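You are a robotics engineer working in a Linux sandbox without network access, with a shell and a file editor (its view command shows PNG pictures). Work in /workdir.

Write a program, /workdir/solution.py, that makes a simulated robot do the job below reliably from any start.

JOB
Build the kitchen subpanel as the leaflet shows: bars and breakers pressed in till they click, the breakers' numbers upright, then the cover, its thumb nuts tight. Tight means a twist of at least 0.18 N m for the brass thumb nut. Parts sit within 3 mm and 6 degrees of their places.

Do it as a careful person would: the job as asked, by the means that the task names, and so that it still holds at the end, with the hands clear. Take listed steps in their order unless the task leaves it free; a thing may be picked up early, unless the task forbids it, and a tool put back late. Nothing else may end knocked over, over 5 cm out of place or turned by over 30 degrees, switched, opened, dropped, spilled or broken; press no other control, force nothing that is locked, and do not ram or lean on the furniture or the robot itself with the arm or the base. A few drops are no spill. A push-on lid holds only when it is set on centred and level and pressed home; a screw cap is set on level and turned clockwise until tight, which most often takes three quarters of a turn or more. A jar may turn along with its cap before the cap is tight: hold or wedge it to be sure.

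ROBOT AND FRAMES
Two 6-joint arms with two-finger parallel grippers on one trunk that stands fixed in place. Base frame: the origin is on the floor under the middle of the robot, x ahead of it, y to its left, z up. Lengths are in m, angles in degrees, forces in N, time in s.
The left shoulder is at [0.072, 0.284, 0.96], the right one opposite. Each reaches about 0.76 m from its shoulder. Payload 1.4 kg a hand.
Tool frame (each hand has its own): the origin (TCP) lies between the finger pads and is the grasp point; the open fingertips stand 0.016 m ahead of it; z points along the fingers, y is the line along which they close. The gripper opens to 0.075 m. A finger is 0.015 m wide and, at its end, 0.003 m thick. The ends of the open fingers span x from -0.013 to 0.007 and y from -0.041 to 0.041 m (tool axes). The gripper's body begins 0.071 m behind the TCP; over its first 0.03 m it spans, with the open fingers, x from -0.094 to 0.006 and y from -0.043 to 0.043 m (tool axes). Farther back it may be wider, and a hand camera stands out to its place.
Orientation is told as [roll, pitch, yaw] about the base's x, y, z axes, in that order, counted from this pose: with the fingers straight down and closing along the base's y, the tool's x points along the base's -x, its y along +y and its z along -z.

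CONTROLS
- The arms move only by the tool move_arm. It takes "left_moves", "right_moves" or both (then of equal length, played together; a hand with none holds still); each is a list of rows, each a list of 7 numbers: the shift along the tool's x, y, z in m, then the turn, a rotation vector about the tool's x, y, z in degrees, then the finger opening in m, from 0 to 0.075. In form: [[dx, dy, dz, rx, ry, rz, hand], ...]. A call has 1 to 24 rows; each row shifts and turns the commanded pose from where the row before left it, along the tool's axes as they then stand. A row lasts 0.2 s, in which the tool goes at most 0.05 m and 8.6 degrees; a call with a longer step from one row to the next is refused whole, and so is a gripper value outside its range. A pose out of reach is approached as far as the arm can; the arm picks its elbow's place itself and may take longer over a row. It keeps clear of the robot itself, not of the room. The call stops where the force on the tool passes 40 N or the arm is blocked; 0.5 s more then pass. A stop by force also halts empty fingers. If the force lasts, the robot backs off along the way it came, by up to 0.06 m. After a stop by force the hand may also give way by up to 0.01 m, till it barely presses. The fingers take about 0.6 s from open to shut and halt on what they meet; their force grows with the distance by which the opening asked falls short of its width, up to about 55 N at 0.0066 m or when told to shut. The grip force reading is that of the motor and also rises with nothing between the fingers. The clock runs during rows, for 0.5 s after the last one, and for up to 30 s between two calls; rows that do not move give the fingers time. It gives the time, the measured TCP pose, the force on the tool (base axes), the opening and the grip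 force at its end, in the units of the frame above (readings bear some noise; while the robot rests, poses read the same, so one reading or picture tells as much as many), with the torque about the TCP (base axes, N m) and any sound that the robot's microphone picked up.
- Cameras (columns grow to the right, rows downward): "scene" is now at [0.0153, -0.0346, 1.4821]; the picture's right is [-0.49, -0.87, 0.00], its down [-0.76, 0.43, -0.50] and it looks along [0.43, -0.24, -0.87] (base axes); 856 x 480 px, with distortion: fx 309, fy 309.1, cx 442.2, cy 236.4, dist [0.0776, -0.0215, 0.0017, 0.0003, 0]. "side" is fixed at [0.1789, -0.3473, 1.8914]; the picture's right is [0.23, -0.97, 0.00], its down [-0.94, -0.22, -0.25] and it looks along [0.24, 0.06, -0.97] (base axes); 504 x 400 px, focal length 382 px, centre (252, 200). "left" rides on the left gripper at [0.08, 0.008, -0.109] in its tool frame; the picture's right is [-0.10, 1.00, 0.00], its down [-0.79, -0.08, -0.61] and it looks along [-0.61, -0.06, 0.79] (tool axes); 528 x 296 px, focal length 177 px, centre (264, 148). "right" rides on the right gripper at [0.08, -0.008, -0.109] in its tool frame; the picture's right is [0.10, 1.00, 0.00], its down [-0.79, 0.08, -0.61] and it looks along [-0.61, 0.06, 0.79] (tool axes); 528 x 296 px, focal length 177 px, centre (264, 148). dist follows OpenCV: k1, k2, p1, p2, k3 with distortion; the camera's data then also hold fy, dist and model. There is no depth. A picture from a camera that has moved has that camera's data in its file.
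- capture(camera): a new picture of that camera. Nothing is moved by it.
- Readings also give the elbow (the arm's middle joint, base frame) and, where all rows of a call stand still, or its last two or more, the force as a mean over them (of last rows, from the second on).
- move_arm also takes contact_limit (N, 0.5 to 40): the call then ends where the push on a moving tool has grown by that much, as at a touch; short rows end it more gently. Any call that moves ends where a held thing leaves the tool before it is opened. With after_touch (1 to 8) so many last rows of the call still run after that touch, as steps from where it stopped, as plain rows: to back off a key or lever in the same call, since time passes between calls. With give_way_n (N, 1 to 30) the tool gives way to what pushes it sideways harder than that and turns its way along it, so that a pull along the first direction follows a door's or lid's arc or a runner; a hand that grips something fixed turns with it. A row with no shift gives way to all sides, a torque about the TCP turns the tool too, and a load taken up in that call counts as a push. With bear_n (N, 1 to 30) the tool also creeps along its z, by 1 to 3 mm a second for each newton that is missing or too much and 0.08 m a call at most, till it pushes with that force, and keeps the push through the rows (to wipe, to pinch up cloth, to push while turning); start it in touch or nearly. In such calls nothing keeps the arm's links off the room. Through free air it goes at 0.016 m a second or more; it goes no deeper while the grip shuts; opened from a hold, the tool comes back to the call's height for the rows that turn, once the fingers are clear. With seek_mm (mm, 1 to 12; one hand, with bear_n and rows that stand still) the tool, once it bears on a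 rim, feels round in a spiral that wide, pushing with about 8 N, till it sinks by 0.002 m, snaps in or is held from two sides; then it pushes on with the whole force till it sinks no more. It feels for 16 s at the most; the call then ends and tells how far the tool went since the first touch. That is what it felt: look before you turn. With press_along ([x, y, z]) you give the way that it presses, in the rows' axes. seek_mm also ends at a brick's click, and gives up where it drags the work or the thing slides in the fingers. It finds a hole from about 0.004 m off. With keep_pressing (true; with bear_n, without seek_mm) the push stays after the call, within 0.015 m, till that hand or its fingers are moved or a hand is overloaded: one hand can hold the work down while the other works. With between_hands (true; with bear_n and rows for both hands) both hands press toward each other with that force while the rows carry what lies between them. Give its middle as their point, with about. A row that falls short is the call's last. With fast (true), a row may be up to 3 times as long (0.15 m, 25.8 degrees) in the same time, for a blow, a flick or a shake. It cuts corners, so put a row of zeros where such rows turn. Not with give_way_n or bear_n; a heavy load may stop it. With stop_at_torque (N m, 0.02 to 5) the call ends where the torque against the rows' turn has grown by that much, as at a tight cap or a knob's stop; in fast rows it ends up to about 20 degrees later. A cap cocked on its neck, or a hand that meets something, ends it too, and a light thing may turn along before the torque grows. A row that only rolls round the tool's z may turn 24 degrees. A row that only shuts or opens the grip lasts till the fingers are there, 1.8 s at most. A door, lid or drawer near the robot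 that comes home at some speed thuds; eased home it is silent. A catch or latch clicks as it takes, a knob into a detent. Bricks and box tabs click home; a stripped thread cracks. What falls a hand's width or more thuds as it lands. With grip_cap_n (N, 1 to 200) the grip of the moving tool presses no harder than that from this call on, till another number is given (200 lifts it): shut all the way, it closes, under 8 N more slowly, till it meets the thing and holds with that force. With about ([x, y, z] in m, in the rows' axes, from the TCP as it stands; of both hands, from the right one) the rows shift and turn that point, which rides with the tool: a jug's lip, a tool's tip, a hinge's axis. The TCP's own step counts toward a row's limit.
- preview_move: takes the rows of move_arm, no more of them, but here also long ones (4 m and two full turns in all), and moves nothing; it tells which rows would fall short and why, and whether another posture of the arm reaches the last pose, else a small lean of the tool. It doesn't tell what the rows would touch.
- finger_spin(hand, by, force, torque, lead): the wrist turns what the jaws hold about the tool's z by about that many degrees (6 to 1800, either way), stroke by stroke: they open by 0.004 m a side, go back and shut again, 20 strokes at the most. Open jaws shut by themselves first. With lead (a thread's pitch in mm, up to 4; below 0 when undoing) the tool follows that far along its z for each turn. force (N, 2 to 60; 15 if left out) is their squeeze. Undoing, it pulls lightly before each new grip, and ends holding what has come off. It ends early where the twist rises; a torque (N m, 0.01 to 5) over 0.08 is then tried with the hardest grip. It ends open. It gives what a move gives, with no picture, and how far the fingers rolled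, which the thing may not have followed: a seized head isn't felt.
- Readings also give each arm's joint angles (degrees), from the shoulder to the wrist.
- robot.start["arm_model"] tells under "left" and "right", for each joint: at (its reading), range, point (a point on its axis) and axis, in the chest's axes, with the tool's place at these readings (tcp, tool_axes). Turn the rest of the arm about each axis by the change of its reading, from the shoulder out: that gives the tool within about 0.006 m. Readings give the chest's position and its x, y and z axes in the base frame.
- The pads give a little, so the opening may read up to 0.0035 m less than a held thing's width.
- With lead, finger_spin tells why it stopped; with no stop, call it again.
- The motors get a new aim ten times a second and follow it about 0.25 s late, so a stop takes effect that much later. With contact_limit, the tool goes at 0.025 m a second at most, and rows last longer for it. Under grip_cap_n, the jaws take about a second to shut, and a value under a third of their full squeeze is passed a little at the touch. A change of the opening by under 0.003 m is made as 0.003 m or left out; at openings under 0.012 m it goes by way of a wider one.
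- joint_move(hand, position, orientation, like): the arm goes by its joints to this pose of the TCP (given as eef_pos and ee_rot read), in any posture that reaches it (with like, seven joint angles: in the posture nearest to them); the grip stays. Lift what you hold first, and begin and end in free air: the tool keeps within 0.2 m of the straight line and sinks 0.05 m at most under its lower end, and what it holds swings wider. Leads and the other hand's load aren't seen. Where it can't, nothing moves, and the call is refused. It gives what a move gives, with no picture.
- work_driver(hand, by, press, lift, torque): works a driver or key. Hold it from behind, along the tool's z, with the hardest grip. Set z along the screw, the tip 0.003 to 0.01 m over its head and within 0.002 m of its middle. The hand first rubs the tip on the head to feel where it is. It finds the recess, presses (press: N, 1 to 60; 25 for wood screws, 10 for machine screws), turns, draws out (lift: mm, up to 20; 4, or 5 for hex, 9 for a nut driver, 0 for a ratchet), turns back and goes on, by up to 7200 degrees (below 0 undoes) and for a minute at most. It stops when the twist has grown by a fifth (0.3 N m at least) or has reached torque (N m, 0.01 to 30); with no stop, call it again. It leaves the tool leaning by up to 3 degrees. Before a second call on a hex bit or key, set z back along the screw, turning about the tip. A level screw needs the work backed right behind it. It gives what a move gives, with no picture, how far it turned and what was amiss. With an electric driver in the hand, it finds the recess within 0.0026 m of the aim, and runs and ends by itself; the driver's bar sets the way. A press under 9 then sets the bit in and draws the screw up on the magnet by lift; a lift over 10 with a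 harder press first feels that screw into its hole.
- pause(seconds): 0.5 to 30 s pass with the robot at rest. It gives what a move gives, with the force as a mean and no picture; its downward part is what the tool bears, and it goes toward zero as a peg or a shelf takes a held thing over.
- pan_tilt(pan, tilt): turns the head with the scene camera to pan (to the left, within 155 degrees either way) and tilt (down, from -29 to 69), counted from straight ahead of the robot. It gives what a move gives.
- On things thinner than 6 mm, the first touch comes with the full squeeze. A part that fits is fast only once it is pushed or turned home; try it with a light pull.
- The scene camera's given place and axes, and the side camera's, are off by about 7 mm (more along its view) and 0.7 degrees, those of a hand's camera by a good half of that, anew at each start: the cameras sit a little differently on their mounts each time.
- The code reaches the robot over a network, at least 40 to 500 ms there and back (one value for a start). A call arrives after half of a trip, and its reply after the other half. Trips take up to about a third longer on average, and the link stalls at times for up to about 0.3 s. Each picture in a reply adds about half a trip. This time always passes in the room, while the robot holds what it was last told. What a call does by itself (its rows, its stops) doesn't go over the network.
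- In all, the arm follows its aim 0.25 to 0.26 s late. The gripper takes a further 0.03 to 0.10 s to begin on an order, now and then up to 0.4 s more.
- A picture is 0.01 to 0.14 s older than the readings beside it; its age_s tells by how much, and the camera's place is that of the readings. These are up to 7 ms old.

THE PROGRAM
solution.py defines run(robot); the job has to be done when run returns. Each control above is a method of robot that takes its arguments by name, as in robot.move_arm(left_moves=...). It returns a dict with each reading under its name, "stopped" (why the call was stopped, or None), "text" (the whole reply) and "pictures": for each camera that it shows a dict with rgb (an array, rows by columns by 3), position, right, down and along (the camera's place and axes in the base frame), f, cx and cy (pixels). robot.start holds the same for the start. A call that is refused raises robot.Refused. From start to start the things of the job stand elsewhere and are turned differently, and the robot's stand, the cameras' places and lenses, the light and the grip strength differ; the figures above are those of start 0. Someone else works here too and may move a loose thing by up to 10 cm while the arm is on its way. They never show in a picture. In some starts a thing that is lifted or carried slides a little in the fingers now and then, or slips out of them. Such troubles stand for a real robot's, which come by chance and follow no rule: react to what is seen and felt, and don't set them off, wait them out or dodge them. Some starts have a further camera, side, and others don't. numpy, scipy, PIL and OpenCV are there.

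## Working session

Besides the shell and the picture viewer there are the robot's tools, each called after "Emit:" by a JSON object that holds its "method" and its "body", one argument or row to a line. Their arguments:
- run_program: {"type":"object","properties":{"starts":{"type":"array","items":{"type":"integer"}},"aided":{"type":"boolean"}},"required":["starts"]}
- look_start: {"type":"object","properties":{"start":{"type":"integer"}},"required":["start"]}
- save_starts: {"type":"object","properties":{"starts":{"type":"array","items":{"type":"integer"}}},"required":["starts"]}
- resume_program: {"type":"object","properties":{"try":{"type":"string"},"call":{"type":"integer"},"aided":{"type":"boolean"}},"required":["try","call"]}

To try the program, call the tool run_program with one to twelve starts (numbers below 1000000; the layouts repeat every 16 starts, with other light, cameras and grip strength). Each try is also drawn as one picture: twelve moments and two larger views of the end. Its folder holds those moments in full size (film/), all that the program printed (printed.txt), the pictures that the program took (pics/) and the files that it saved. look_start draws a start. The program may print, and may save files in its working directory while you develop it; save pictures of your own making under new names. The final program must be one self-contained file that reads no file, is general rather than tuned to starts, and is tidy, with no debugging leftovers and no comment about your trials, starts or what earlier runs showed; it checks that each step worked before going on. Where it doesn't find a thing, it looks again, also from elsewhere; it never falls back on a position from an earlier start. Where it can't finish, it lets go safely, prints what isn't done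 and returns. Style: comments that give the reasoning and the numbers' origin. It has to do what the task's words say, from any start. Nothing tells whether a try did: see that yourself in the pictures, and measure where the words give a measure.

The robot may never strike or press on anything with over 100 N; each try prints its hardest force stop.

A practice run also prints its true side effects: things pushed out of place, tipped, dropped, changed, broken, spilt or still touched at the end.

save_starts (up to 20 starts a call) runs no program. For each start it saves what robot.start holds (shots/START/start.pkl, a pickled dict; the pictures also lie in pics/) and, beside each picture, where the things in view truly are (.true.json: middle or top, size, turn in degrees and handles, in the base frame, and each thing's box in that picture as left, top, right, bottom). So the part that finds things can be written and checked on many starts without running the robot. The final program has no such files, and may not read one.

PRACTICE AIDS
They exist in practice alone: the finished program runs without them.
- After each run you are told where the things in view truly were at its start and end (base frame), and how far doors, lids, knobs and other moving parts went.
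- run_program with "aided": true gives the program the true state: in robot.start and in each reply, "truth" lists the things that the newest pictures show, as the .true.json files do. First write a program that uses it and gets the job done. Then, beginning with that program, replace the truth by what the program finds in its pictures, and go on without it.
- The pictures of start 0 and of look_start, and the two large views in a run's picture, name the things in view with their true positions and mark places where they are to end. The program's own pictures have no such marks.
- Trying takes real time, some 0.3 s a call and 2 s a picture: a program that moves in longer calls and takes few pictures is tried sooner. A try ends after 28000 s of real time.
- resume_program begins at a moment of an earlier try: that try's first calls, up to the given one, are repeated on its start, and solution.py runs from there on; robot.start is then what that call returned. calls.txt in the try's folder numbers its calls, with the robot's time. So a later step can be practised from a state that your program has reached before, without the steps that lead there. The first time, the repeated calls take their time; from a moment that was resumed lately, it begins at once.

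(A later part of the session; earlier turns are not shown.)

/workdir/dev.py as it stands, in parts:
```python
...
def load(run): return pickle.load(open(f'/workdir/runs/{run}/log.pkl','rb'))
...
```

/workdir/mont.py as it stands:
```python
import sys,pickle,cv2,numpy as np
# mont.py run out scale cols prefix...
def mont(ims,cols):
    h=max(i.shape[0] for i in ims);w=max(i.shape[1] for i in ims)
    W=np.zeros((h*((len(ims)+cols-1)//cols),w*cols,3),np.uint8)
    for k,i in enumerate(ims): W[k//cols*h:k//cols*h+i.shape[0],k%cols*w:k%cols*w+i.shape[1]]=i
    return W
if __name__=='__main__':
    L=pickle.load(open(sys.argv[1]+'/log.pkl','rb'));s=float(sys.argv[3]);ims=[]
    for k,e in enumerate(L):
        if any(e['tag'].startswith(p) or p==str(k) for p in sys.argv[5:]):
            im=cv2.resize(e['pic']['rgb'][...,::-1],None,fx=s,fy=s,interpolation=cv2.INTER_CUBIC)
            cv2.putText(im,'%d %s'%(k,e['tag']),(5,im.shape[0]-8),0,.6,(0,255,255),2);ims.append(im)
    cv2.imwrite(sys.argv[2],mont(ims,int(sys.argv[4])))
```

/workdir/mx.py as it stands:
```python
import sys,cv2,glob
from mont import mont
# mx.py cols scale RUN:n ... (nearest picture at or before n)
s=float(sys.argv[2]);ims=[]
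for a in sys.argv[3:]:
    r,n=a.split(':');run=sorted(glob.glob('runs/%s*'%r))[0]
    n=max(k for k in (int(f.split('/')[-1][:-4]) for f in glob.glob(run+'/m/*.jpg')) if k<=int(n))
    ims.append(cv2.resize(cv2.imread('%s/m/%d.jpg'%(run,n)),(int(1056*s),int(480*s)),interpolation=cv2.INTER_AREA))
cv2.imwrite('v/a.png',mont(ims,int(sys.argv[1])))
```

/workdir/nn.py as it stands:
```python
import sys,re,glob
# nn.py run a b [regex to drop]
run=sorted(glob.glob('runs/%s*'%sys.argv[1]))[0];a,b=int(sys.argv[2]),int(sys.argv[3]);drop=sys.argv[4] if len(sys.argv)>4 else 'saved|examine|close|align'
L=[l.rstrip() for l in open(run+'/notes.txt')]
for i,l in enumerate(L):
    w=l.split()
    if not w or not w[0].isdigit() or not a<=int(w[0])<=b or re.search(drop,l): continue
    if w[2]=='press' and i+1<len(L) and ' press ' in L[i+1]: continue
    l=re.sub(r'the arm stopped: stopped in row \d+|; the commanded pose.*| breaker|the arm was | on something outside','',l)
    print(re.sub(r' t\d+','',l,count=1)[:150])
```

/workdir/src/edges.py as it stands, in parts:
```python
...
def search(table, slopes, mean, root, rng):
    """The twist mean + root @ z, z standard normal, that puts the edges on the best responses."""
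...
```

```bash
cd /workdir && grep -H "SETBACK.*stopped\|lost their" runs/038*/notes.txt | sed 's/runs.038_start//; s/.notes.txt//; s/SETBACK//; s/; the commanded.*//; s/the arm stopped: //' | cut -c1-190; for x in "038_start19 1059 1078" "038_start19 1140 1160" "038_start21 735 756" "038_start17 1669 1690"; do echo "== $x"; python nn.py $x 'saved|align|close'; done
```

```text
17:599 t1000  neutral bar stopped in row 2 (left hand): the force on the tool passed its limit at 40 N (the readings are from after the stop)
17:1679 t2636  red breaker stopped in row 1 (left hand): the held thing left the tool
17:1875 t2898  red breaker stopped in row 2 (right hand): the held thing left the tool
17:2627 t3783  red breaker stopped in row 3 (right hand): the held thing left the tool
19:689 t1398  red breaker stopped in row 9 (right hand): the force on the tool passed its limit at 44 N (the readings are from after the stop) (hand on the robot's body)
19:887 t1676  blue breaker stopped in row 2 (right hand): the force on the tool passed its limit at 40 N (the readings are from after the stop)
19:1068 t1931  blue breaker stopped in row 4 (right hand): the held thing left the tool
19:1150 t2045  blue breaker stopped in row 5 (right hand): the held thing left the tool
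21:661 t972  red breaker stopped in row 8 (right hand): the force on the tool passed its limit at 46 N (the readings are from after the stop)
21:745 t1158  blue breaker stopped in row 5 (right hand): the held thing left the tool
21:1696 t2413  white breaker the fingers lost their hold
21:1697 t2414  white breaker stopped in row 1 (left hand): the held thing left the tool
22:148 t291  ground bar stopped in row 5 (left hand): the arm was blocked (hand on something outside)
23:1062 t2200  blue breaker stopped in row 7 (right hand): the force on the tool passed its limit at 47 N (the readings are from after the stop)
23:1239 t2477  blue breaker stopped in row 1 (left hand): the arm was blocked
23:1280 t2528  blue breaker stopped in row 2 (left hand): the arm was blocked
23:1306 t2564  blue breaker stopped in row 3 (left hand): the arm was blocked
23:1335 t2604  blue breaker stopped in row 2 (left hand): the arm was blocked
23:1373 t2653  blue breaker stopped in row 5 (left hand): the arm was blocked
23:1405 t2695  blue breaker stopped in row 2 (left hand): the arm was blocked
23:1456 t2759  blue breaker stopped in row 2 (left hand): the held thing left the tool
23:1457 t2760  blue breaker stopped in row 1 (left hand): the held thing left the tool
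23:1686 t3263  blue breaker stopped in row 2 (left hand): the force on the tool passed its limit at 40 N (the readings are from after the stop)
== 038_start19 1059 1078
1059 next blue 1.6 0.0
1059 plan blue U[352 -61]-ry30/30-U
1062 examine blue [1.12 0.98 1.12 0.98 0.42 0.44 0.98 1.12] [2342] [0.83 0.68 0.82 0.68 0.12 0.14 0.68 0.82] 0 [2 -1 0 0 0 -0]
1066 gripped [0.1 0.2 1.6 0.1 -0.0 0.2] w 24.1 of 24.6, open 45 [0 0 16]
1067 carry to 0 0.3
1068 SETBACK blue stopped in row 4 (right hand): the held thing left the tool
1076 strayed blue [6673 6821 6271] [5988 5988 5997] ['[-151 33 -0 0 0 -17]', '[-151 32 0 -1 -0 -18]', '[-150 36 0 -2 -5 161]']
1076 next blue 2.6 0.1
1076 plan blue U[395 -75]-ry60/60-U
== 038_start19 1140 1160
1140 next blue 3.3 0.1
1140 plan blue S[352 -643]-rx50/40-U-ry20/20-U
1143 examine blue [0.96 0.87 0.88 0.95 0.90 0.81 0.81 0.83] [2222] [0.55 0.52 0.52 0.54 0.41 0.39 0.26 0.30] 0 [0 0 -11 0 -1 0]
1148 gripped [0.2 0.1 1.3 0.0 1.1 -0.3] w 39.6 of 40.0, open 60 [9 16 15]
1149 carry to 0 0.0
1150 SETBACK blue stopped in row 5 (right hand): the held thing left the tool
1158 strayed blue [5339 5183 5593] [6278 6311 6562] ['[-189 -506 0 0 0 -22]', '[-189 -508 3 -0 5 157]', '[-193 -506 4 -2 4 -22]']
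1158 next blue 1.5 0.0
1158 plan blue U[356 -614]-ry20/20-U
== 038_start21 735 756
735 examine blue [1.58 1.60 1.58 1.60 1.58 1.60 1.58 1.60] [3712] [0.67 0.72 0.68 0.72 0.68 0.72 0.67 0.72] 3 [-4 0 -4 2 0 180]
735 replan [-3.4 0.0 -3.5 2.8 0.0 180.0] inf
735 next blue 4.1 0.1
735 plan blue S[363 -482]-rz20/70-E-ly30/60-U
739 examine blue [1.65] [4404] [0.55] 0 [0 0 1 0 -0 0]
743 gripped [-1.0 -1.3 -0.5 0.4 0.0 0.0] w 44.4 of 44.3, open 64 [8 5 26]
744 carry to 0 0.0
745 SETBACK blue stopped in row 5 (right hand): the held thing left the tool
753 strayed blue [4304 4410 4317] [3455 3421 3273] ['[-112 -585 12 -89 -16 16]', '[-116 -583 16 -91 -12 13]', '[-120 -580 11 13 -111 -129]']
753 next blue 3.5 0.1
753 plan blue S[433 -546]-rx50/40-U-ly40/40-U
756 examine blue [1.07 1.14 1.15 1.07 1.15 1.06 1.07 1.15] [2310] [0.60 0.64 0.63 0.61 0.65 0.60 0.60 0.64] 4 [-4 0 -8 2 -0 180]
756 replan [-4.2 0.0 -6.2 2.1 0.0 180.0] inf
756 next blue 3.8 0.1
756 plan blue S[432 -553]-rx50/40-U-ly20/20-U
== 038_start17 1669 1690
1669 next red 2.1 0.0
1669 plan red U[354 91]-ly30/30-U
1673 examine red [0.86 0.79 0.87 0.78 0.68 0.62 0.79 0.86] [2542] [0.79 0.68 0.79 0.67 0.20 0.18 0.68 0.80] 2 [4 -2 0 0 0 -2]
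1677 gripped [-0.1 1.0 0.2 -0.0 -0.1 -0.1] w 23.6 of 24.6, open 45 [0 0 16]
1678 carry to 0 0.0
1679 SETBACK red stopped in row 1 (left hand): the held thing left the tool
1687 strayed red [3198 3253] [4390 4396] ['[-174 98 0 0 0 13]', '[-174 97 0 -1 -0 15]']
1687 next red 3.6 0.1
1687 plan red U[373 107]-ly30/30-U
1690 examine red [0.86 0.77 0.77 0.85 0.86 0.77 0.85 0.77] [2765] [0.80 0.66 0.64 0.78 0.80 0.66 0.78 0.65] 4 [-0 -0 0 0 0 2]
```

```bash
cd /workdir && for x in "038_start17 416 503" "038_start19 112 263" "038_start19 366 440"; do echo "== $x"; python nn.py $x 'saved|align|close|next'; done
```

```text
== 038_start17 416 503
416 strayed ground bar [-150 2193] [359 1671] ['[28 473 50 85 -35 -35]', '[32 5 7 5 -11 -1]']
416 0 ground bar FAILED
416 plan neutral bar S[347 81]-ly70/20-U-lx20/20-U
420 examine neutral bar [-0.22] [1523] [0.16] 0 [0 -1 1 0 0 0]
420 examine neutral bar [-0.22] [1523] [0.16] 0 [0 -1 1 0 0 0]
426 strayed neutral bar [1881 1419] [2606 1561] ['[-216 64 7 -111 -29 -111]', '[-209 87 16 56 2 28]']
426 plan neutral bar S[341 78]-lz60/30-E-rx50/40-U
429 examine neutral bar [-0.15 0.28 0.04 -0.06] [614] [0.48 0.23 0.25 0.16] 1 [0 22 26 171 0 0]
429 examine neutral bar [-0.15 0.00 0.27 -0.02] [674] [0.48 0.16 0.61 0.20] 2 [0 8 27 175 0 0]
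429 replan [0.0 7.6 27.0 175.7 0.0 0.0] inf
429 plan neutral bar S[347 74]-ly70/20-U-lx20/20-U
432 examine neutral bar [0.30] [1545] [0.11] 0 [0 0 0 -0 -0 0]
432 examine neutral bar [0.30 -0.31] [1548] [0.11 0.20] 0 [0 0 0 -0 -0 0]
438 strayed neutral bar [3566 2599 1907] [2558 2901 2214] ['[-190 79 7 22 -88 22]', '[-192 77 27 24 -129 24]', '[-197 85 37 93 -39 -80]']
438 plan neutral bar S[347 82]-ly70/20-U-lx20/20-U
441 examine neutral bar [0.30 0.33 0.34 0.35] [1864] [0.12 0.14 0.09 0.11] 1 [0 3 23 -0 57 -171]
441 examine neutral bar [0.30 -0.46 -0.57 0.33] [1500] [0.12 0.19 0.16 0.10] 0 [0 1 2 -0 -0 0]
447 strayed neutral bar [2062 17] [1946 87] ['[-208 73 0 -0 -0 -153]', '[-1 55 86 -118 -14 20]']
447 plan neutral bar U[339 81]-lx20/20-U
450 examine neutral bar [1.01 1.25 1.25 1.02] [1389] [0.35 0.70 0.69 0.56] 1 [18 -3 7 1 -90 1]
450 replan [18.6 -3.5 7.0 0.8 -90.0 0.8] inf
450 plan neutral bar S[347 81]-ly70/20-U-lx20/20-U
453 examine neutral bar [0.35] [1525] [0.11] 0 [0 0 1 0 0 0]
453 examine neutral bar [0.36 -0.37 0.24 0.42] [1548] [0.11 0.42 0.04 0.11] 0 [0 0 1 0 0 0]
459 strayed neutral bar [2852 2826] [2613 1977] ['[-194 86 7 111 28 -111]', '[-192 86 8 -7 -104 49]']
459 plan neutral bar S[343 88]-ly70/20-U-lx20/20-U
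462 examine neutral bar [0.37 0.52] [1293] [0.07 0.08] 1 [0 15 -6 -29 -0 0]
462 examine neutral bar [0.39 0.34 -0.85 0.32] [1820] [0.07 0.12 0.03 0.11] 1 [0 -16 20 -34 -0 0]
468 strayed neutral bar [2143] [2838] ['[-194 81 30 36 -76 9]']
468 plan neutral bar S[343 83]-lz41/30-E-rx50/40-U
471 examine neutral bar [-0.39 0.53 0.59] [1157] [0.18 0.59 0.50] 1 [31 4 8 16 -83 14]
471 replan [31.5 3.7 7.8 15.9 -82.9 13.8] inf
471 plan neutral bar U[340 90]-lx20/20-U
474 examine neutral bar [0.84] [1027] [0.39] 0 [-0 1 0 0 0 -0]
478 gripped [0.0 0.1 1.2 -0.2 0.2 -0.2] w 22.6 of 14.0, open 34 [0 0 20]
480 SETBACK neutral bar the fingers missed
482 plan neutral bar U[340 89]-lx20/20-U
485 examine neutral bar [0.80 1.17 1.17 0.92] [1315] [0.60 0.68 0.69 0.60] 2 [12 -11 7 1 -90 1]
485 replan [12.4 -10.6 7.0 0.8 -90.0 0.8] inf
485 plan neutral bar S[346 80]-lz60/30-E-rx50/40-U
488 examine neutral bar [-0.10] [926] [0.69] 0 [0 -1 1 0 -0 0]
493 gripped [-0.8 1.1 1.0 -0.1 0.0 -0.3] w 22.9 of 23.0, open 43 [-17 30 20]
494 carry to 0 0.0
496 watch [8.5 -15.2 32.0 -3.5 -3.0 0.5] held 0.89 [0.4 0.3 0.2 0.3 -0.9 0.3]  1207 0.62 T[-0.3 0.1 0.8]
501 down [-1.3 2.2 -0.7 2.2 -0.1 -0.1] [-1.5 2.2 -0.9 2.1 -0.0 -0.1] [-0.9 1.7 -0.5 2.3 -0.0 -0.1]
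503 plan neutral bar E[351 33]-rx50/40-U
== 038_start19 112 263
112 seated [-2.3 -0.0 -1.5 -1.5 -2.7 0.6] 0.08 right lean 32 T[-11.5 5.0 -2.0]
112 NOT FAST ground bar
120 strayed ground bar [-22 -96] [80 114] ['[-75 241 41 26 48 -103]', '[-84 210 47 90 -39 76]']
139 strayed ground bar [-95 121 178] [357 557 607] ['[7 476 50 85 -34 -34]', '[-17 473 27 84 -79 58]', '[-16 470 32 74 66 -75]']
139 plan ground bar S[530 350]-lz1/0-S-rz30/60-E-rx60/34-U
143 examine ground bar [-1.39] [1859] [0.43] 0 [-3 -2 3 -4 -4 -1]
143 examine ground bar [-1.39] [1859] [0.43] 0 [-3 -2 3 -4 -4 -1]
149 strayed ground bar [1248 910 -414] [2635 1396 4807] ['[7 468 0 0 0 85]', '[29 477 -15 52 -20 -83]', '[-17 495 48 30 42 -97]']
149 NO MOVE ground bar 1
168 strayed ground bar [-192 -41 138] [506 677 749] ['[13 479 50 -6 -125 125]', '[-44 464 43 78 61 -75]', '[-57 441 90 62 -79 64]']
187 strayed ground bar [-275 245 395] [834 1080 585] ['[8 480 50 -3 -126 126]', '[-17 473 32 88 55 -74]', '[-41 435 68 -8 35 -84]']
187 plan ground bar U[512 324]-lx27/50-U-rx20/25-U
191 examine ground bar [-0.67] [1116] [0.30] 0 [-7 -0 -2 -3 -2 -2]
191 examine ground bar [-0.67 -0.30] [1636] [0.30 0.25] 1 [-41 39 -15 86 30 82]
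197 strayed ground bar [881 852] [3266 1852] ['[2 482 25 92 -91 41]', '[35 481 12 86 -100 -0]']
197 plan ground bar S[549 364]-lz35/10-S-rz30/60-E-rx60/34-U
200 examine ground bar [0.16] [1736] [0.35] 0 [-1 -2 -6 4 6 3]
200 examine ground bar [0.16] [1736] [0.35] 0 [-1 -2 -6 4 6 3]
206 strayed ground bar [949 -1637] [2370 4632] ['[33 468 4 17 -78 -67]', '[-19 501 33 65 -105 39]']
206 NO MOVE ground bar 1
225 strayed ground bar [-90 62 70] [335 583 364] ['[24 474 50 83 -40 -40]', '[-32 468 45 82 -83 49]', '[-73 430 76 11 35 -88]']
244 strayed ground bar [-281 297 663] [779 1151 828] ['[21 480 50 89 -16 -16]', '[-35 460 64 62 -92 57]', '[20 482 8 74 -56 70]']
244 NO MOVE ground bar 1
263 strayed ground bar [-197 1193] [511 1425] ['[25 460 50 -78 -53 53]', '[53 -2 11 -6 -15 -3]']
263 0 ground bar FAILED
263 plan neutral bar S[375 -4]-lz30/60-E-lx40/50-U
== 038_start19 366 440
366 plan neutral bar U[529 -3]-lz53/30-E-rx50/40-U
371 examine neutral bar [-0.94] [717] [0.31] 0 [4 1 -0 2 -1 -2]
371 examine neutral bar [-0.94] [717] [0.31] 0 [4 1 -0 2 -1 -2]
380 strayed neutral bar [156 -1513 -61] [2799 2831 2294] ['[193 -3 0 -0 -0 -176]', '[180 4 52 91 -72 -88]', '[160 -8 34 -61 16 -48]']
399 strayed neutral bar [-4145 -3465 -3062] [5198 4874 4688] ['[215 -6 35 75 -60 -60]', '[214 -4 24 109 -29 -62]', '[216 -20 28 -43 -74 49]']
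418 strayed neutral bar [-4807 2582] [7559 4779] ['[207 -17 35 51 -92 -92]', '[195 0 3 -50 -41 1]']
418 NO MOVE neutral bar 1
437 strayed neutral bar [-1883 -2111 -1747] [2283 2514 2408] ['[210 -23 35 54 -89 -89]', '[227 -16 33 46 -51 -78]', '[214 -8 29 -40 -71 82]']
```

```bash
cd /workdir && for x in "038_start18 1065 1150" "038_start19 1158 1202" "038_start21 931 1020" "038_start22 1237 1325"; do echo "== $x"; python nn.py $x 'saved|close|next|examine|carry|fingertip|press'; done; python mx.py 2 0.8 038_start18:1098 038_start19:1192 038_start21:964 038_start22:1300
```

```text
== 038_start18 1065 1150
1065 plan blue U[380 -436]-ry30/30-U
1072 gripped [0.6 -0.4 0.2 -0.1 0.1 -0.4] w 24.0 of 24.6, open 45 [0 0 16]
1075 watch [7.8 4.0 28.5 1.1 -3.9 -0.8] held 0.57 [-1.4 -0.4 -0.2 -0.0 1.0 -0.9]  1692 0.61 T[-2.5 0.0 1.5]
1080 watch [-0.3 -2.6 -1.2 0.3 0.5 -0.2] held 0.52 [-1.5 -0.4 -0.1 -0.0 0.8 -0.8]  1756 0.56 T[-2.1 -0.8 1.9]
1082 watch [-0.7 -0.8 -1.4 0.9 0.7 -1.6] held 0.61 [-1.5 -0.4 -0.1 -0.2 0.8 -0.8]  1709 0.60 T[-1.8 -0.4 1.1]
1086 down [2.5 0.6 5.9 1.1 0.1 -1.7] [1.9 -0.7 -0.8 0.6 0.5 -1.3] [2.4 -0.5 -0.1 0.7 0.4 -1.3]
1087 watch [2.7 0.4 0.6 0.9 -0.2 -1.1] held 0.52 [-1.4 -0.3 -0.0 0.1 1.4 -0.8]  1780 0.61 T[-1.6 -0.5 1.3]
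1090 watch [-0.4 -0.5 -0.8 0.4 0.8 0.0] held 0.58 [-1.5 -0.4 -0.1 -0.2 0.8 -0.7]  1784 0.58 T[-2.2 -0.9 1.4]
1094 down [1.1 0.0 -0.2 0.5 0.5 0.1] [0.9 -0.2 -1.5 0.4 0.6 0.1] [1.5 -0.5 -0.8 0.4 0.4 -0.1]
1095 watch [3.3 0.0 0.7 0.7 -0.6 -0.1] held 0.50 [-1.3 -0.3 -0.1 0.1 1.6 -0.8]  1817 0.59 T[-1.9 -0.2 1.2]
1100 watch [-0.4 -1.7 -2.5 -0.1 0.4 1.3] held 0.57 [-1.4 -0.4 -0.2 -0.3 1.2 -0.6]  1853 0.58 T[-1.9 -0.0 1.2]
1104 watch [-0.6 0.0 -2.0 0.3 0.6 1.5] held 0.60 [-1.4 -0.4 -0.1 -0.2 1.0 -0.6]  1860 0.57 T[-1.9 -0.4 1.7]
1110 down [0.1 0.3 1.0 0.5 0.5 1.3] [1.1 0.5 -1.8 0.5 0.5 1.1] [1.7 0.2 -1.1 0.4 0.3 1.1]
1111 watch [-5.6 -1.7 4.7 -0.1 2.9 2.0] held 0.49 [-4.0 0.4 5.8 -0.2 -1.8 0.5] slid 1833 0.60 T[4.9 0.8 -2.8]
1111 SETBACK blue the doesn't find its place
1115 watch [26.2 -6.8 26.1 -1.5 -6.2 -0.6] held 0.65 [3.1 -0.8 -6.6 0.2 1.3 -1.0] slid 0 0.00 T[-3.3 5.3 -2.1]
1120 down [0.9 -1.1 1.3 -0.1 -0.2 -0.2] [0.4 -1.2 0.8 -0.1 -0.1 -0.3] [1.0 -0.9 1.3 -0.1 -0.3 -0.2]
1122 plan blue U[388 -441]-ry60/60-U
1130 gripped [-0.2 0.0 0.6 0.4 -0.2 -0.2] w 23.8 of 24.6, open 45 [0 0 16]
1133 watch [-0.9 5.6 27.4 0.6 0.4 0.1] held 0.55 [0.4 -0.3 0.2 -0.3 -3.1 -0.5]  1174 0.51 T[-3.4 0.0 -0.5]
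1138 watch [4.9 -1.9 -0.5 1.8 -3.9 -1.7] held 0.68 [0.3 -0.4 0.5 -0.3 0.7 -1.0]  637 0.50 T[-5.3 -0.4 -0.6]
1143 watch [-1.1 0.2 -1.0 1.0 -2.4 0.5] held 0.62 [0.3 -0.4 0.5 -0.3 0.8 -0.9]  921 0.48 T[-5.3 -1.0 -0.2]
1148 down [3.2 1.1 5.6 1.2 -3.5 0.4] [3.1 0.9 5.2 1.2 -3.5 0.4] [3.7 1.3 6.7 1.3 -3.7 0.4]
1149 watch [5.2 -0.3 7.5 0.4 -4.4 0.7] held 0.64 [0.8 -0.4 0.6 -0.3 1.4 -0.1]  539 0.44 T[-5.6 -0.1 -0.5]
== 038_start19 1158 1202
1158 strayed blue [5339 5183 5593] [6278 6311 6562] ['[-189 -506 0 0 0 -22]', '[-189 -508 3 -0 5 157]', '[-193 -506 4 -2 4 -22]']
1158 plan blue U[356 -614]-ry20/20-U
1165 gripped [-0.7 0.2 0.7 0.4 -0.2 0.1] w 24.1 of 24.6, open 45 [0 0 16]
1168 watch [9.5 1.7 28.1 -0.2 -4.1 -0.0] held 0.52 [-0.6 -0.1 -0.1 -0.0 0.8 -0.1]  2190 0.62 T[1.9 7.7 1.9]
1172 watch [-0.9 -2.5 -4.0 -0.2 0.4 0.1] held 0.47 [-0.6 -0.1 -0.1 0.1 0.7 -0.0]  2082 0.58 T[1.8 7.5 1.6]
1175 watch [-1.0 -0.4 -3.2 0.6 0.6 -0.5] held 0.50 [-0.6 -0.1 -0.1 0.0 0.8 -0.1]  2093 0.58 T[1.7 7.8 1.9]
1179 down [1.8 0.5 0.3 0.8 -0.1 -0.7] [1.8 0.4 -0.2 0.8 -0.1 -0.7] [2.2 0.5 0.4 0.8 -0.2 -0.8]
1180 watch [2.9 0.8 0.2 0.9 -0.2 -0.5] held 0.48 [-0.6 0.0 -0.1 0.2 0.8 0.0]  2047 0.57 T[2.1 8.3 1.7]
1185 watch [-0.0 0.3 -1.7 0.8 0.3 -0.8] held 0.49 [-0.6 -0.0 -0.1 0.0 0.7 -0.1]  2045 0.58 T[1.9 8.2 1.3]
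1190 down [1.5 0.6 0.6 0.9 0.1 -0.9] [1.3 0.6 -0.9 0.8 0.3 -0.8] [1.4 0.4 -0.7 0.8 0.2 -0.8]
1191 watch [2.6 0.7 0.1 1.0 -0.1 -0.6] held 0.49 [-0.6 0.0 -0.0 0.2 0.8 0.1]  2050 0.59 T[1.3 8.3 1.8]
1195 watch [-1.6 -0.4 -2.8 0.7 0.8 -0.6] held 0.53 [-0.6 -0.0 -0.1 0.1 0.7 -0.1]  2098 0.60 T[2.2 7.8 1.4]
1200 down [2.0 0.7 0.9 1.0 0.1 -0.9] [2.1 0.4 -0.6 0.8 0.2 -0.9] [2.4 0.8 1.3 0.9 0.3 -0.8]
1201 watch [2.7 0.7 1.6 1.0 0.4 -0.6] held 0.50 [-0.7 0.1 -0.1 0.3 0.5 0.1]  2064 0.59 T[2.0 8.4 1.3]
1201 SETBACK blue the doesn't find its place
== 038_start21 931 1020
931 plan blue U[480 -302]-ry30/30-U
938 gripped [-1.1 1.0 0.2 -0.4 -0.2 -0.3] w 23.8 of 24.6, open 45 [0 0 16]
941 watch [8.4 4.5 25.9 0.6 -3.0 0.5] held 0.51 [-0.7 -0.2 -0.1 -0.1 0.3 -0.0]  1854 0.63 T[-1.6 0.1 2.0]
943 watch [-0.1 -2.0 -0.4 -1.2 -0.4 -0.3] held 0.50 [-0.7 -0.2 0.0 -0.2 0.5 -0.0]  1779 0.62 T[-1.7 -0.3 1.1]
945 watch [0.1 -0.3 -1.0 -0.5 -0.6 -1.6] held 0.54 [-0.6 -0.2 0.1 -0.2 0.8 -0.1]  1760 0.63 T[-1.8 -0.7 1.7]
949 down [3.4 0.2 5.3 -0.6 -1.3 -1.4] [1.3 -0.1 -1.2 -0.7 -0.6 -1.1] [1.6 -0.1 -0.7 -0.7 -0.7 -1.1]
950 watch [2.9 0.2 0.4 -0.5 -1.4 -1.3] held 0.55 [-0.5 -0.2 0.2 0.0 1.3 -0.4]  1758 0.60 T[-2.1 -0.1 1.5]
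954 watch [-1.8 -0.5 -2.6 -1.0 0.2 0.4] held 0.51 [-0.6 -0.2 0.0 -0.2 0.5 -0.1]  1838 0.64 T[-2.3 -0.7 1.3]
959 down [0.3 0.0 0.9 -0.8 -0.3 0.5] [0.3 0.0 -1.5 -0.9 -0.3 0.5] [0.7 0.2 -0.9 -0.9 -0.3 0.5]
960 watch [3.1 0.2 0.3 -0.6 -1.5 0.2] held 0.53 [-0.4 -0.2 0.2 -0.0 1.5 -0.4]  1842 0.61 T[-2.2 -0.2 1.6]
963 watch [-1.4 -0.3 1.3 -0.7 -0.2 0.1] held 0.53 [-0.6 -0.2 0.0 -0.2 0.6 -0.1]  1841 0.64 T[-1.6 -0.7 1.4]
966 watch [1.3 1.0 3.6 -0.4 -0.7 0.1] held 0.51 [-0.7 -0.2 -0.0 -0.1 0.5 -0.0]  1827 0.64 T[-1.9 -0.8 1.1]
971 down [1.7 0.6 0.9 -0.5 -0.7 -0.1] [0.8 0.1 -1.2 -0.6 -0.5 -0.1] [1.3 0.0 -0.4 -0.4 -0.5 -0.1]
972 watch [3.0 0.3 0.4 -0.2 -1.6 -0.4] held 0.55 [-0.4 -0.2 0.2 0.0 1.6 -0.4]  1806 0.63 T[-2.1 -0.1 1.4]
972 SETBACK blue the doesn't find its place
976 watch [15.4 -0.2 30.6 0.2 -3.2 -0.2] held 0.74 [-0.6 -0.1 0.1 0.0 0.6 -0.1]  813 0.56 T[-2.2 0.1 -0.7]
981 down [-0.8 0.3 0.4 0.5 0.6 0.0] [-0.7 0.4 -0.1 0.5 0.5 0.0] [-0.2 0.2 0.4 0.5 0.4 -0.0]
983 plan blue U[484 -303]-ry60/60-U
986 replan [2.9 2.0 0.0 -0.0 -0.0 -179.0] inf
986 plan blue U[487 -301]-ry0/0-U-ry60/60-U
993 gripped [0.3 -0.6 0.7 -0.1 0.1 0.1] w 24.0 of 24.6, open 45 [0 0 20]
996 watch [13.6 -10.9 28.4 -2.5 -3.7 -0.1] held 0.63 [0.2 -0.1 0.2 0.4 0.5 -0.3]  0 0.00 T[1.8 3.8 1.6]
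1000 down [-1.8 0.4 -1.5 0.3 -0.0 -0.5] [-2.1 0.2 -1.6 0.3 -0.0 -0.6] [-2.2 0.1 -1.4 0.2 0.0 -0.6]
1002 plan blue U[430 -375]-ry60/60-U
1006 replan [4.9 -2.6 0.0 0.0 0.0 179.4] inf
1006 plan blue U[435 -372]-ry20/20-U
1016 gripped [-0.4 -1.0 1.6 0.1 -0.1 0.0] w 24.0 of 24.6, open 45 [0 0 16]
1019 watch [7.2 2.2 26.2 0.6 -5.4 0.0] held 0.60 [-1.0 -0.0 -0.3 -0.0 2.3 -0.1]  2249 0.66 T[-1.0 -0.5 0.8]
== 038_start22 1237 1325
1237 plan white U[345 -99]-ly40/40-U
1247 gripped [0.4 -0.7 1.0 0.2 0.3 -0.3] w 24.1 of 24.6, open 45 [0 0 16]
1250 watch [11.0 -9.7 61.1 -3.5 -6.1 -0.2] held 0.41 [0.1 -0.0 0.0 0.0 1.4 -0.0]  1499 0.61 T[-1.4 0.1 1.0]
1253 watch [-0.4 -0.1 0.4 0.0 1.4 -0.4] held 0.55 [-0.4 0.0 -0.3 0.1 -0.1 -0.0]  1610 0.65 T[-0.7 -0.6 1.7]
1254 edge down [-0.6 0.2 0.9 0.3 1.5 -0.5]
1255 edge across [3.1 -6.9 8.0 -1.1 -0.5 -0.1]
1256 between [9.7 -9.0 25.2 -0.8 -2.1 -0.3]
1260 watch [-1.3 0.1 0.6 0.2 1.4 0.5] held 0.48 [0.9 0.0 0.5 0.0 -0.9 0.1]  1633 0.65 T[-1.8 -0.8 0.6]
1265 watch [1.5 -0.6 2.3 0.4 0.9 -0.0] held 0.48 [0.9 0.1 0.4 0.1 -0.9 0.1]  1596 0.65 T[-2.3 0.1 0.9]
1268 edge down [2.8 -1.9 -0.2 0.4 0.7 -0.2]
1269 edge across [3.9 -1.6 1.8 -0.1 -0.6 0.3]
1270 between [-0.5 -2.0 -1.1 0.2 0.3 -0.2]
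1275 watch [-3.7 2.2 -4.3 1.7 2.1 -0.6] held 0.51 [0.7 -0.0 0.5 -0.1 -1.4 0.1]  1977 0.53 T[-1.8 -0.3 0.1]
1280 watch [-0.1 1.7 -3.3 1.4 1.2 -0.6] held 0.46 [0.8 0.0 0.5 -0.2 -1.0 0.2]  1958 0.52 T[-1.9 -0.0 0.2]
1285 watch [-0.1 1.6 -3.3 1.3 1.4 -0.8] held 0.48 [0.8 0.0 0.6 -0.2 -1.0 0.2]  1974 0.50 T[-1.9 -0.0 0.1]
1291 down [2.8 -0.9 0.5 0.8 0.9 -1.0] [2.5 -0.8 -0.3 0.8 1.1 -0.9] [2.6 -0.8 0.4 0.9 1.1 -0.8]
1292 watch [3.1 0.0 0.7 0.8 1.3 -0.7] held 0.50 [0.8 0.1 0.6 -0.2 -1.3 0.3]  1971 0.49 T[-1.8 -0.0 0.2]
1297 watch [-1.5 1.3 -4.6 0.8 2.1 0.1] held 0.49 [0.9 0.1 0.6 -0.0 -0.9 -0.0]  1956 0.51 T[-0.9 0.1 0.5]
1304 down [-2.4 0.2 1.6 0.3 2.0 0.3] [-4.8 -0.2 -0.5 0.2 2.6 0.2] [-5.3 -0.6 -0.1 0.1 2.8 0.2]
1305 watch [-5.6 -0.4 0.5 0.1 3.5 0.2] held 0.57 [0.6 0.0 0.3 0.0 -1.8 -0.0]  2001 0.51 T[-0.5 -0.0 0.4]
1308 watch [-10.5 1.1 -8.3 0.4 6.8 0.1] held 0.59 [-0.4 0.0 -0.5 -0.1 -4.5 -0.0]  1974 0.53 T[1.2 -0.0 2.3]
1314 watch [-8.1 1.8 -3.3 0.4 0.9 -0.1] held 0.41 [-2.7 -0.2 3.4 0.0 -5.1 -0.3] slid 1747 0.50 T[5.3 -0.7 0.1]
1317 watch [0.4 1.4 0.8 0.6 -0.8 -0.5] held 0.37 [0.2 0.1 0.1 0.1 0.1 0.2]  1756 0.47 T[4.9 -0.2 0.1]
1323 down [3.6 -0.2 0.2 0.3 -1.3 -0.3] [2.8 -0.1 -2.7 0.4 -1.0 -0.4] [3.8 -0.3 -1.6 0.4 -1.2 -0.3]
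1324 watch [3.1 0.2 -0.8 0.6 -0.3 -0.6] held 0.38 [-0.2 -0.0 -0.3 -0.0 -0.8 -0.2]  1629 0.44 T[5.1 -0.3 0.7]
1324 SETBACK white the doesn't find its place
```

View /workdir/v/a.png

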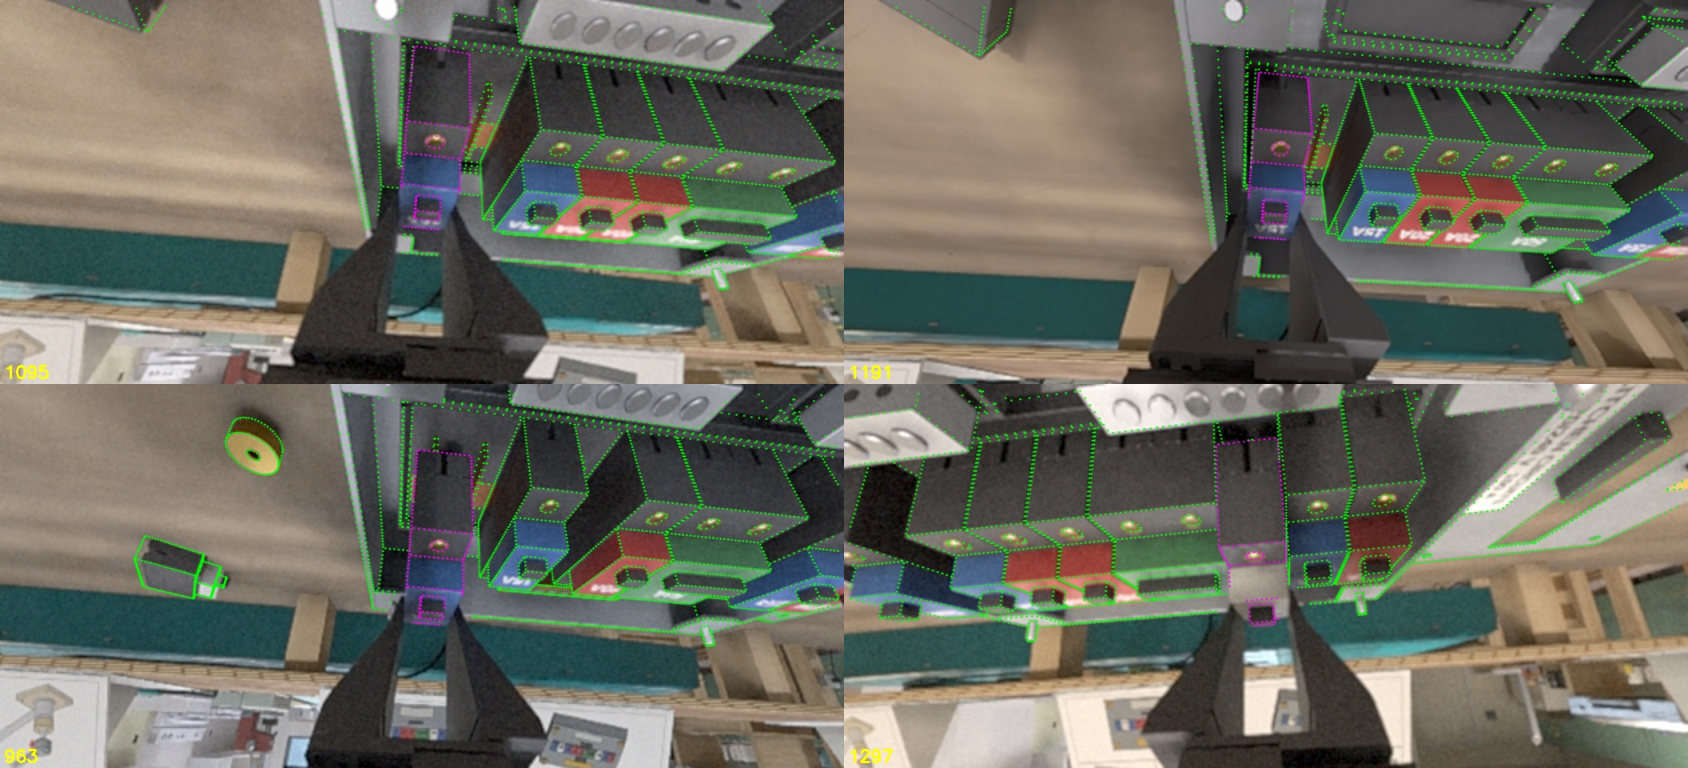

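```bash
cd /workdir && cat > t2.py <<'E'
import re,glob,numpy as np,collections
np.set_printoptions(precision=1,suppress=True,linewidth=200)
allw=collections.defaultdict(list)
for run in sorted(glob.glob('runs/038*')):
    seat=[];W=collections.defaultdict(list);key=None
    for l in open(run+'/notes.txt'):
        w=l.split()
        if len(w)<3: continue
        if w[2]=='plan':
            m=re.search(r'\]-([lr][xyz])\w+/(\d+)-\w$',l.strip());key=(w[3] if 'bar' in l else 'green' if 'green' in l else 'brk',m.group(1)[1],int(m.group(2))//10*10) if m else None;slid=False
        T=re.search(r'T\[(.*)\]',l)
        if not T: continue
        T=np.array(T.group(1).split(),float)
        if w[2]=='seated' and np.abs(T).max()<12: seat.append(T)
        if w[2]=='watch':
            slid|='slid' in l
            if key and not slid: W[key].append(np.r_[T,np.array(re.findall(r'\[(.*?)\]',l)[1].split(),float)[[0,2,4]]])
    s=np.median(seat,0);print(run[-2:],'seated',s,len(seat))
    for k,v in W.items(): allw[k]+=list(np.array(v)-np.r_[s[:2],0,0,0,0])
for k,v in sorted(allw.items()): v=np.array(v);print(k,len(v),np.median(v,0),1.48*np.median(abs(v-np.median(v,0)),0))
E
python t2.py; python - <<'E'
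import json,glob
d=json.load(open(sorted(glob.glob('/workdir/shots/0/**/*scene*.true.json',recursive=True))[0]))
for t in (d if isinstance(d,list) else d.get('things',d)): print({k:v for k,v in t.items() if k!='box'})
E
```

```text
16 seated [ 3.2 -3.3  1.1] 10
17 seated [-0.4  0.2 -0.5] 4
18 seated [-0.9 -0.2  0.9] 11
19 seated [3.  8.  0.8] 12
20 seated [2.5 4.9 0.1] 2
21 seated [-0.4 -0.2  0.5] 11
22 seated [-0.5 -0.2  1. ] 14
23 seated nan 0
{'name': 'grey subpanel cover', 'centre': [0.526, 0.125, 0.74], 'size': [0.3, 0.2, 0.02], 'yaw': 6.0, 'tilt': 0, 'foot_top_z': [0.73, 0.75]}
{'name': 'red breaker', 'centre': [0.5, -0.372, 0.764], 'size': [0.025, 0.076, 0.069], 'yaw': 105.0, 'tilt': 0, 'foot_top_z': [0.73, 0.799]}
{'name': 'blue breaker', 'centre': [0.447, -0.464, 0.764], 'size': [0.025, 0.076, 0.069], 'yaw': -73.0, 'tilt': 0, 'foot_top_z': [0.73, 0.799]}
{'name': 'white breaker', 'centre': [0.373, -0.651, 0.742], 'size': [0.025, 0.076, 0.069], 'yaw': -12.0, 'tilt': 90, 'foot_top_z': [0.73, 0.755]}
{'name': 'wide green breaker', 'centre': [0.569, -0.47, 0.755], 'size': [0.05, 0.076, 0.069], 'yaw': 85.0, 'tilt': 90, 'foot_top_z': [0.73, 0.78]}
{'name': 'red breaker', 'centre': [0.338, -0.259, 0.742], 'size': [0.025, 0.076, 0.069], 'yaw': 161.0, 'tilt': 90, 'foot_top_z': [0.73, 0.755]}
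{'name': 'red breaker', 'centre': [0.46, -0.553, 0.764], 'size': [0.025, 0.076, 0.069], 'yaw': -22.0, 'tilt': 0, 'foot_top_z': [0.73, 0.799]}
{'name': 'blue breaker', 'centre': [0.377, -0.571, 0.764], 'size': [0.025, 0.076, 0.069], 'yaw': -86.0, 'tilt': 0, 'foot_top_z': [0.73, 0.799]}
{'name': 'white breaker', 'centre': [0.697, -0.538, 0.742], 'size': [0.025, 0.076, 0.069], 'yaw': -59.0, 'tilt': 90, 'foot_top_z': [0.73, 0.755]}
{'name': 'blue breaker', 'centre': [0.58, -0.593, 0.742], 'size': [0.025, 0.076, 0.069], 'yaw': 129.0, 'tilt': 90, 'foot_top_z': [0.73, 0.755]}
{'name': 'short neutral bar', 'centre': [0.549, -0.029, 0.737], 'size': [0.07, 0.014, 0.024], 'yaw': 3.0, 'tilt': 90, 'foot_top_z': [0.73, 0.744]}
{'name': 'short neutral bar', 'centre': [0.423, -0.206, 0.742], 'size': [0.07, 0.014, 0.024], 'yaw': -86.0, 'tilt': 0, 'foot_top_z': [0.73, 0.754]}
{'name': 'long brass ground bar', 'centre': [0.358, -0.111, 0.737], 'size': [0.1, 0.014, 0.024], 'yaw': -171.0, 'tilt': 90, 'foot_top_z': [0.73, 0.744]}
{'name': 'brass thumb nut', 'centre': [0.416, -0.062, 0.738], 'size': [0.026, 0.026, 0.015], 'yaw': -89.0, 'tilt': 0, 'foot_top_z': [0.73, 0.745]}
{'name': 'brass thumb nut', 'centre': [0.362, -0.027, 0.738], 'size': [0.026, 0.026, 0.015], 'yaw': 17.0, 'tilt': 0, 'foot_top_z': [0.73, 0.745]}
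{'name': 'brass thumb nut', 'centre': [0.693, -0.303, 0.738], 'size': [0.026, 0.026, 0.015], 'yaw': -153.0, 'tilt': 0, 'foot_top_z': [0.73, 0.745]}
numpy/_core/fromnumeric.py:3860: RuntimeWarning: Mean of empty slice.
  return _methods._mean(a, axis=axis, dtype=dtype,
numpy/_core/_methods.py:144: RuntimeWarning: invalid value encountered in scalar divide
  ret = ret.dtype.type(ret / rcount)
Traceback (most recent call last):
  File "/workdir/t2.py", line 19, in <module>
    for k,v in W.items(): allw[k]+=list(np.array(v)-np.r_[s[:2],0,0,0,0])
                                                          ~^^^^
IndexError: invalid index to scalar variable.
```

```bash
cd /workdir && sed -i 's/^    s=np.median(seat,0)/    if not seat: continue\n    s=np.median(seat,0)/' t2.py && python t2.py | tail -n +8
```

```text
('brk', 'y', 20) 38 [-1.   0.4  1.4 -0.6 -0.1  0.7] [0.4 0.4 0.5 0.4 0.1 0.1]
('brk', 'y', 30) 351 [-1.  -0.3  1.2 -0.4  0.1  0.8] [0.7 0.4 0.6 0.7 0.3 0.6]
('brk', 'y', 40) 69 [-1.4 -0.2  1.1 -0.3 -0.1  0.6] [1.2 0.4 1.2 0.6 0.3 1.2]
('brk', 'y', 50) 104 [ 0.1 -0.1  0.2 -0.2 -0.1  0.3] [1.4 0.4 0.6 0.3 0.2 0.7]
('brk', 'y', 60) 213 [-1.4 -0.2  0.2  0.2  0.1 -0.3] [1.2 0.7 0.7 0.6 0.3 1. ]
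('brk', 'z', 50) 5 [-0.9  1.2  0.2  1.   0.7  0.1] [0.7 1.  0.6 0.4 0.3 0.4]
('green', 'x', 10) 1 [-1.6  0.7 -1.2 -0.3 -0.4  1.1] [0. 0. 0. 0. 0. 0.]
('green', 'y', 30) 68 [-0.7 -0.4  0.6 -0.8  0.2  0.7] [0.4 0.4 0.4 0.9 0.1 0.3]
('green', 'y', 40) 11 [-0.5 -0.2  0.1  0.5  0.7  0.8] [0.4 0.3 0.4 0.  0.  0.1]
('green', 'y', 50) 3 [-1.6 -0.3  0.  -0.3  0.5  1.3] [0.1 0.  0.3 0.4 0.1 1. ]
('green', 'y', 60) 64 [-0.6 -0.3  0.1  0.2  0.  -0.3] [1.  0.7 0.6 0.3 0.3 0.5]
('ground', 'x', 30) 6 [-0.1  2.2  1.2  0.2  0.2 -0.4] [1.2 3.5 2.1 0.1 0.  0.9]
('ground', 'x', 40) 10 [ 1.4 -2.2 -0.3 -0.3 -0.1  0.8] [0.1 0.4 0.4 0.1 0.  0. ]
('ground', 'x', 50) 1 [-0.4 -4.1 -4.8 -0.4 -0.1  0.8] [0. 0. 0. 0. 0. 0.]
('ground', 'x', 60) 42 [ 0.8 -4.  -1.7  0.   0.   0. ] [0.8 0.9 1.3 0.  0.  0. ]
('neutral', 'x', 10) 24 [ 0.7 -1.9 -7.7 -1.9 -0.9  1.3] [0.4 1.8 3.6 2.9 1.5 1.6]
('neutral', 'x', 20) 13 [ 0.8 -1.5  0.5  0.7  0.5  0.5] [0.4 1.2 0.4 0.7 0.6 0.3]
('neutral', 'x', 40) 19 [ 0.9 -0.3 -0.7  0.3  0.3  1. ] [0.8 1.  0.3 0.1 0.1 0.7]
```

```bash
cd /workdir && python nn.py 038_start23 127 300 'saved|align|close|next' | cut -c1-130; python mx.py 3 0.6 038_start17:420 038_start17:429 038_start17:450 038_start19:371 038_start19:120 038_start19:143 038_start23:131 038_start23:140 038_start23:152 038_start23:170 038_start23:243 038_start23:260
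```

```text
127 blocked
128 plan neutral bar S[439 94]-ly50/40-U-lx0/0-U
131 examine neutral bar [-0.30 -0.30 -0.40 -0.30] [1574] [0.66 0.66 0.23 0.65] 0 [0 3 12 -4 0 0]
131 examine neutral bar [-0.30 -0.30 -0.46 -0.40] [1575] [0.66 0.66 0.39 0.23] 1 [0 3 12 -4 0 0]
137 strayed neutral bar [2463 3446 3432] [1923 2211 2651] ['[-131 -4 0 0 0 177]', '[-120 -6 1 -53 -2 171]', '[-116 -9 20 -4 -96 1]
137 plan neutral bar U[438 95]-lx34/0-U
140 examine neutral bar [1.51 1.19 1.19 0.15] [923] [0.83 0.56 0.56 0.34] 0 [-1 0 -2 2 1 0]
145 gripped [-4.4 4.3 -2.7 -0.3 -0.7 -0.2] w 0.0 of 14.0, open 34 [-8 0 18]
147 SETBACK neutral bar the fingers missed
149 plan neutral bar U[439 95]-lx35/0-U
152 examine neutral bar [-0.03 -0.23 -0.46] [883] [0.22 0.22 0.50] 0 [7 -1 -1 2 5 -0]
152 examine neutral bar [-0.03 -0.28 -0.45 -0.33] [876] [0.22 0.08 0.09 0.12] 0 [7 -1 -1 2 5 -0]
158 strayed neutral bar [258 172] [479 213] ['[51 102 45 -136 -3 -78]', '[81 135 22 95 69 69]']
158 drag neutral bar 0.4 right [686 -108] [-13 -8]
162 examine neutral bar [1.10] [1224] [0.81] 0 [0 0 3 0 0 -0]
170 examine neutral bar [1.13 0.99 1.13 0.74] [1319] [0.81 0.44 0.81 0.46] 0 [0 2 -1 3 0 -0]
170 drag neutral bar 0.7 right [721 -107] [0 45]
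173 examine neutral bar [0.92] [2266] [0.82] 0 [0 -1 -1 -0 0 0]
181 examine neutral bar [-0.38 0.81 0.49 0.49] [1796] [0.12 0.81 0.57 0.56] 1 [0 -13 19 28 0 -0]
181 drag neutral bar 0.6 right [720 -97] [-13 7]
184 examine neutral bar [0.73] [1536] [0.76] 0 [0 0 -0 -0 0 0]
191 examine neutral bar [0.00 0.08 0.43 0.13] [1892] [0.50 0.22 0.76 0.14] 2 [0 12 6 -0 -9 180]
191 drag neutral bar 2.0 right [720 -96] [22 39]
195 examine neutral bar [0.99] [2152] [0.79] 0 [0 0 2 -1 0 -0]
203 examine neutral bar [-0.83 1.01] [1618] [0.08 0.53] 1 [-7 33 17 -17 89 -17]
203 drag neutral bar 0.3 right [669 -94] [0 -30]
206 examine neutral bar [1.02] [1140] [0.40] 0 [-4 4 0 0 0 1]
216 examine neutral bar [0.80 1.09 0.80 0.77] [1625] [0.35 0.84 0.37 0.49] 1 [18 -15 7 -123 8 123]
216 drag neutral bar 0.8 right [719 -98] [-15 26]
219 examine neutral bar [1.26] [1784] [0.85] 0 [0 1 -0 0 -0 -0]
227 examine neutral bar [1.38 1.38 1.19 1.38] [1782] [0.83 0.83 0.47 0.83] 3 [0 7 -5 17 -0 -0]
227 drag neutral bar 0.4 right [662 -88] [0 -30]
230 examine neutral bar [1.31] [438] [0.88] 0 [0 -0 0 -0 0 0]
240 examine neutral bar [0.20 1.19 1.38 -0.20] [398] [0.22 0.44 0.83 0.19] 2 [0 2 10 15 0 -0]
240 plan neutral bar S[685 -112]-rz50/40-E-rx50/40-U-lx20/20-U
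243 examine neutral bar [0.46] [1622] [0.60] 0 [0 1 -2 1 0 -0]
247 gripped [-1.7 1.5 0.0 -0.1 -0.2 0.3] w 23.2 of 23.0, open 41 [0 0 20]
248 carry to 0 0.0
251 watch [10.3 -8.5 26.4 -3.3 -4.3 0.1] held 0.75 [-0.3 0.2 -0.3 0.2 -0.2 0.3]  0 0.00
255 down [-0.2 -1.2 -0.3 0.1 0.1 -0.8] [0.0 -1.6 -0.6 0.1 0.3 -0.9] [2.4 -3.6 1.1 -0.1 -0.1 -0.8]
257 plan neutral bar E[440 -439]-rx50/40-U-lx20/20-U
260 examine neutral bar [-0.19 -0.45] [1172] [0.35 0.17] 0 [-2 0 -5 0 -0 0]
260 examine neutral bar [-0.19 -0.06 -0.45 -0.49] [1072] [0.35 0.31 0.12 0.19] 1 [2 0 -22 -0 -10 0]
266 strayed neutral bar [-412 10] [1421 136] ['[-74 -500 35 4 -126 -126]', '[-101 -35 16 -15 24 -79]']
283 strayed neutral bar [-744 12] [2117 46] ['[-65 -460 35 89 -16 -16]', '[-64 -71 -8 -84 -73 -33]']
283 NO MOVE neutral bar 2
300 strayed neutral bar [642 -3098 -1535] [2056 3622 2752] ['[-110 -552 35 39 -104 -104]', '[-116 -561 77 -106 -37 -91]', '[-105 -
300 strayed neutral bar [44] [36] ['[35 -421 -8 120 5 13]']
300 plan neutral bar E[445 -442]-rx50/40-U-lx20/20-U
```

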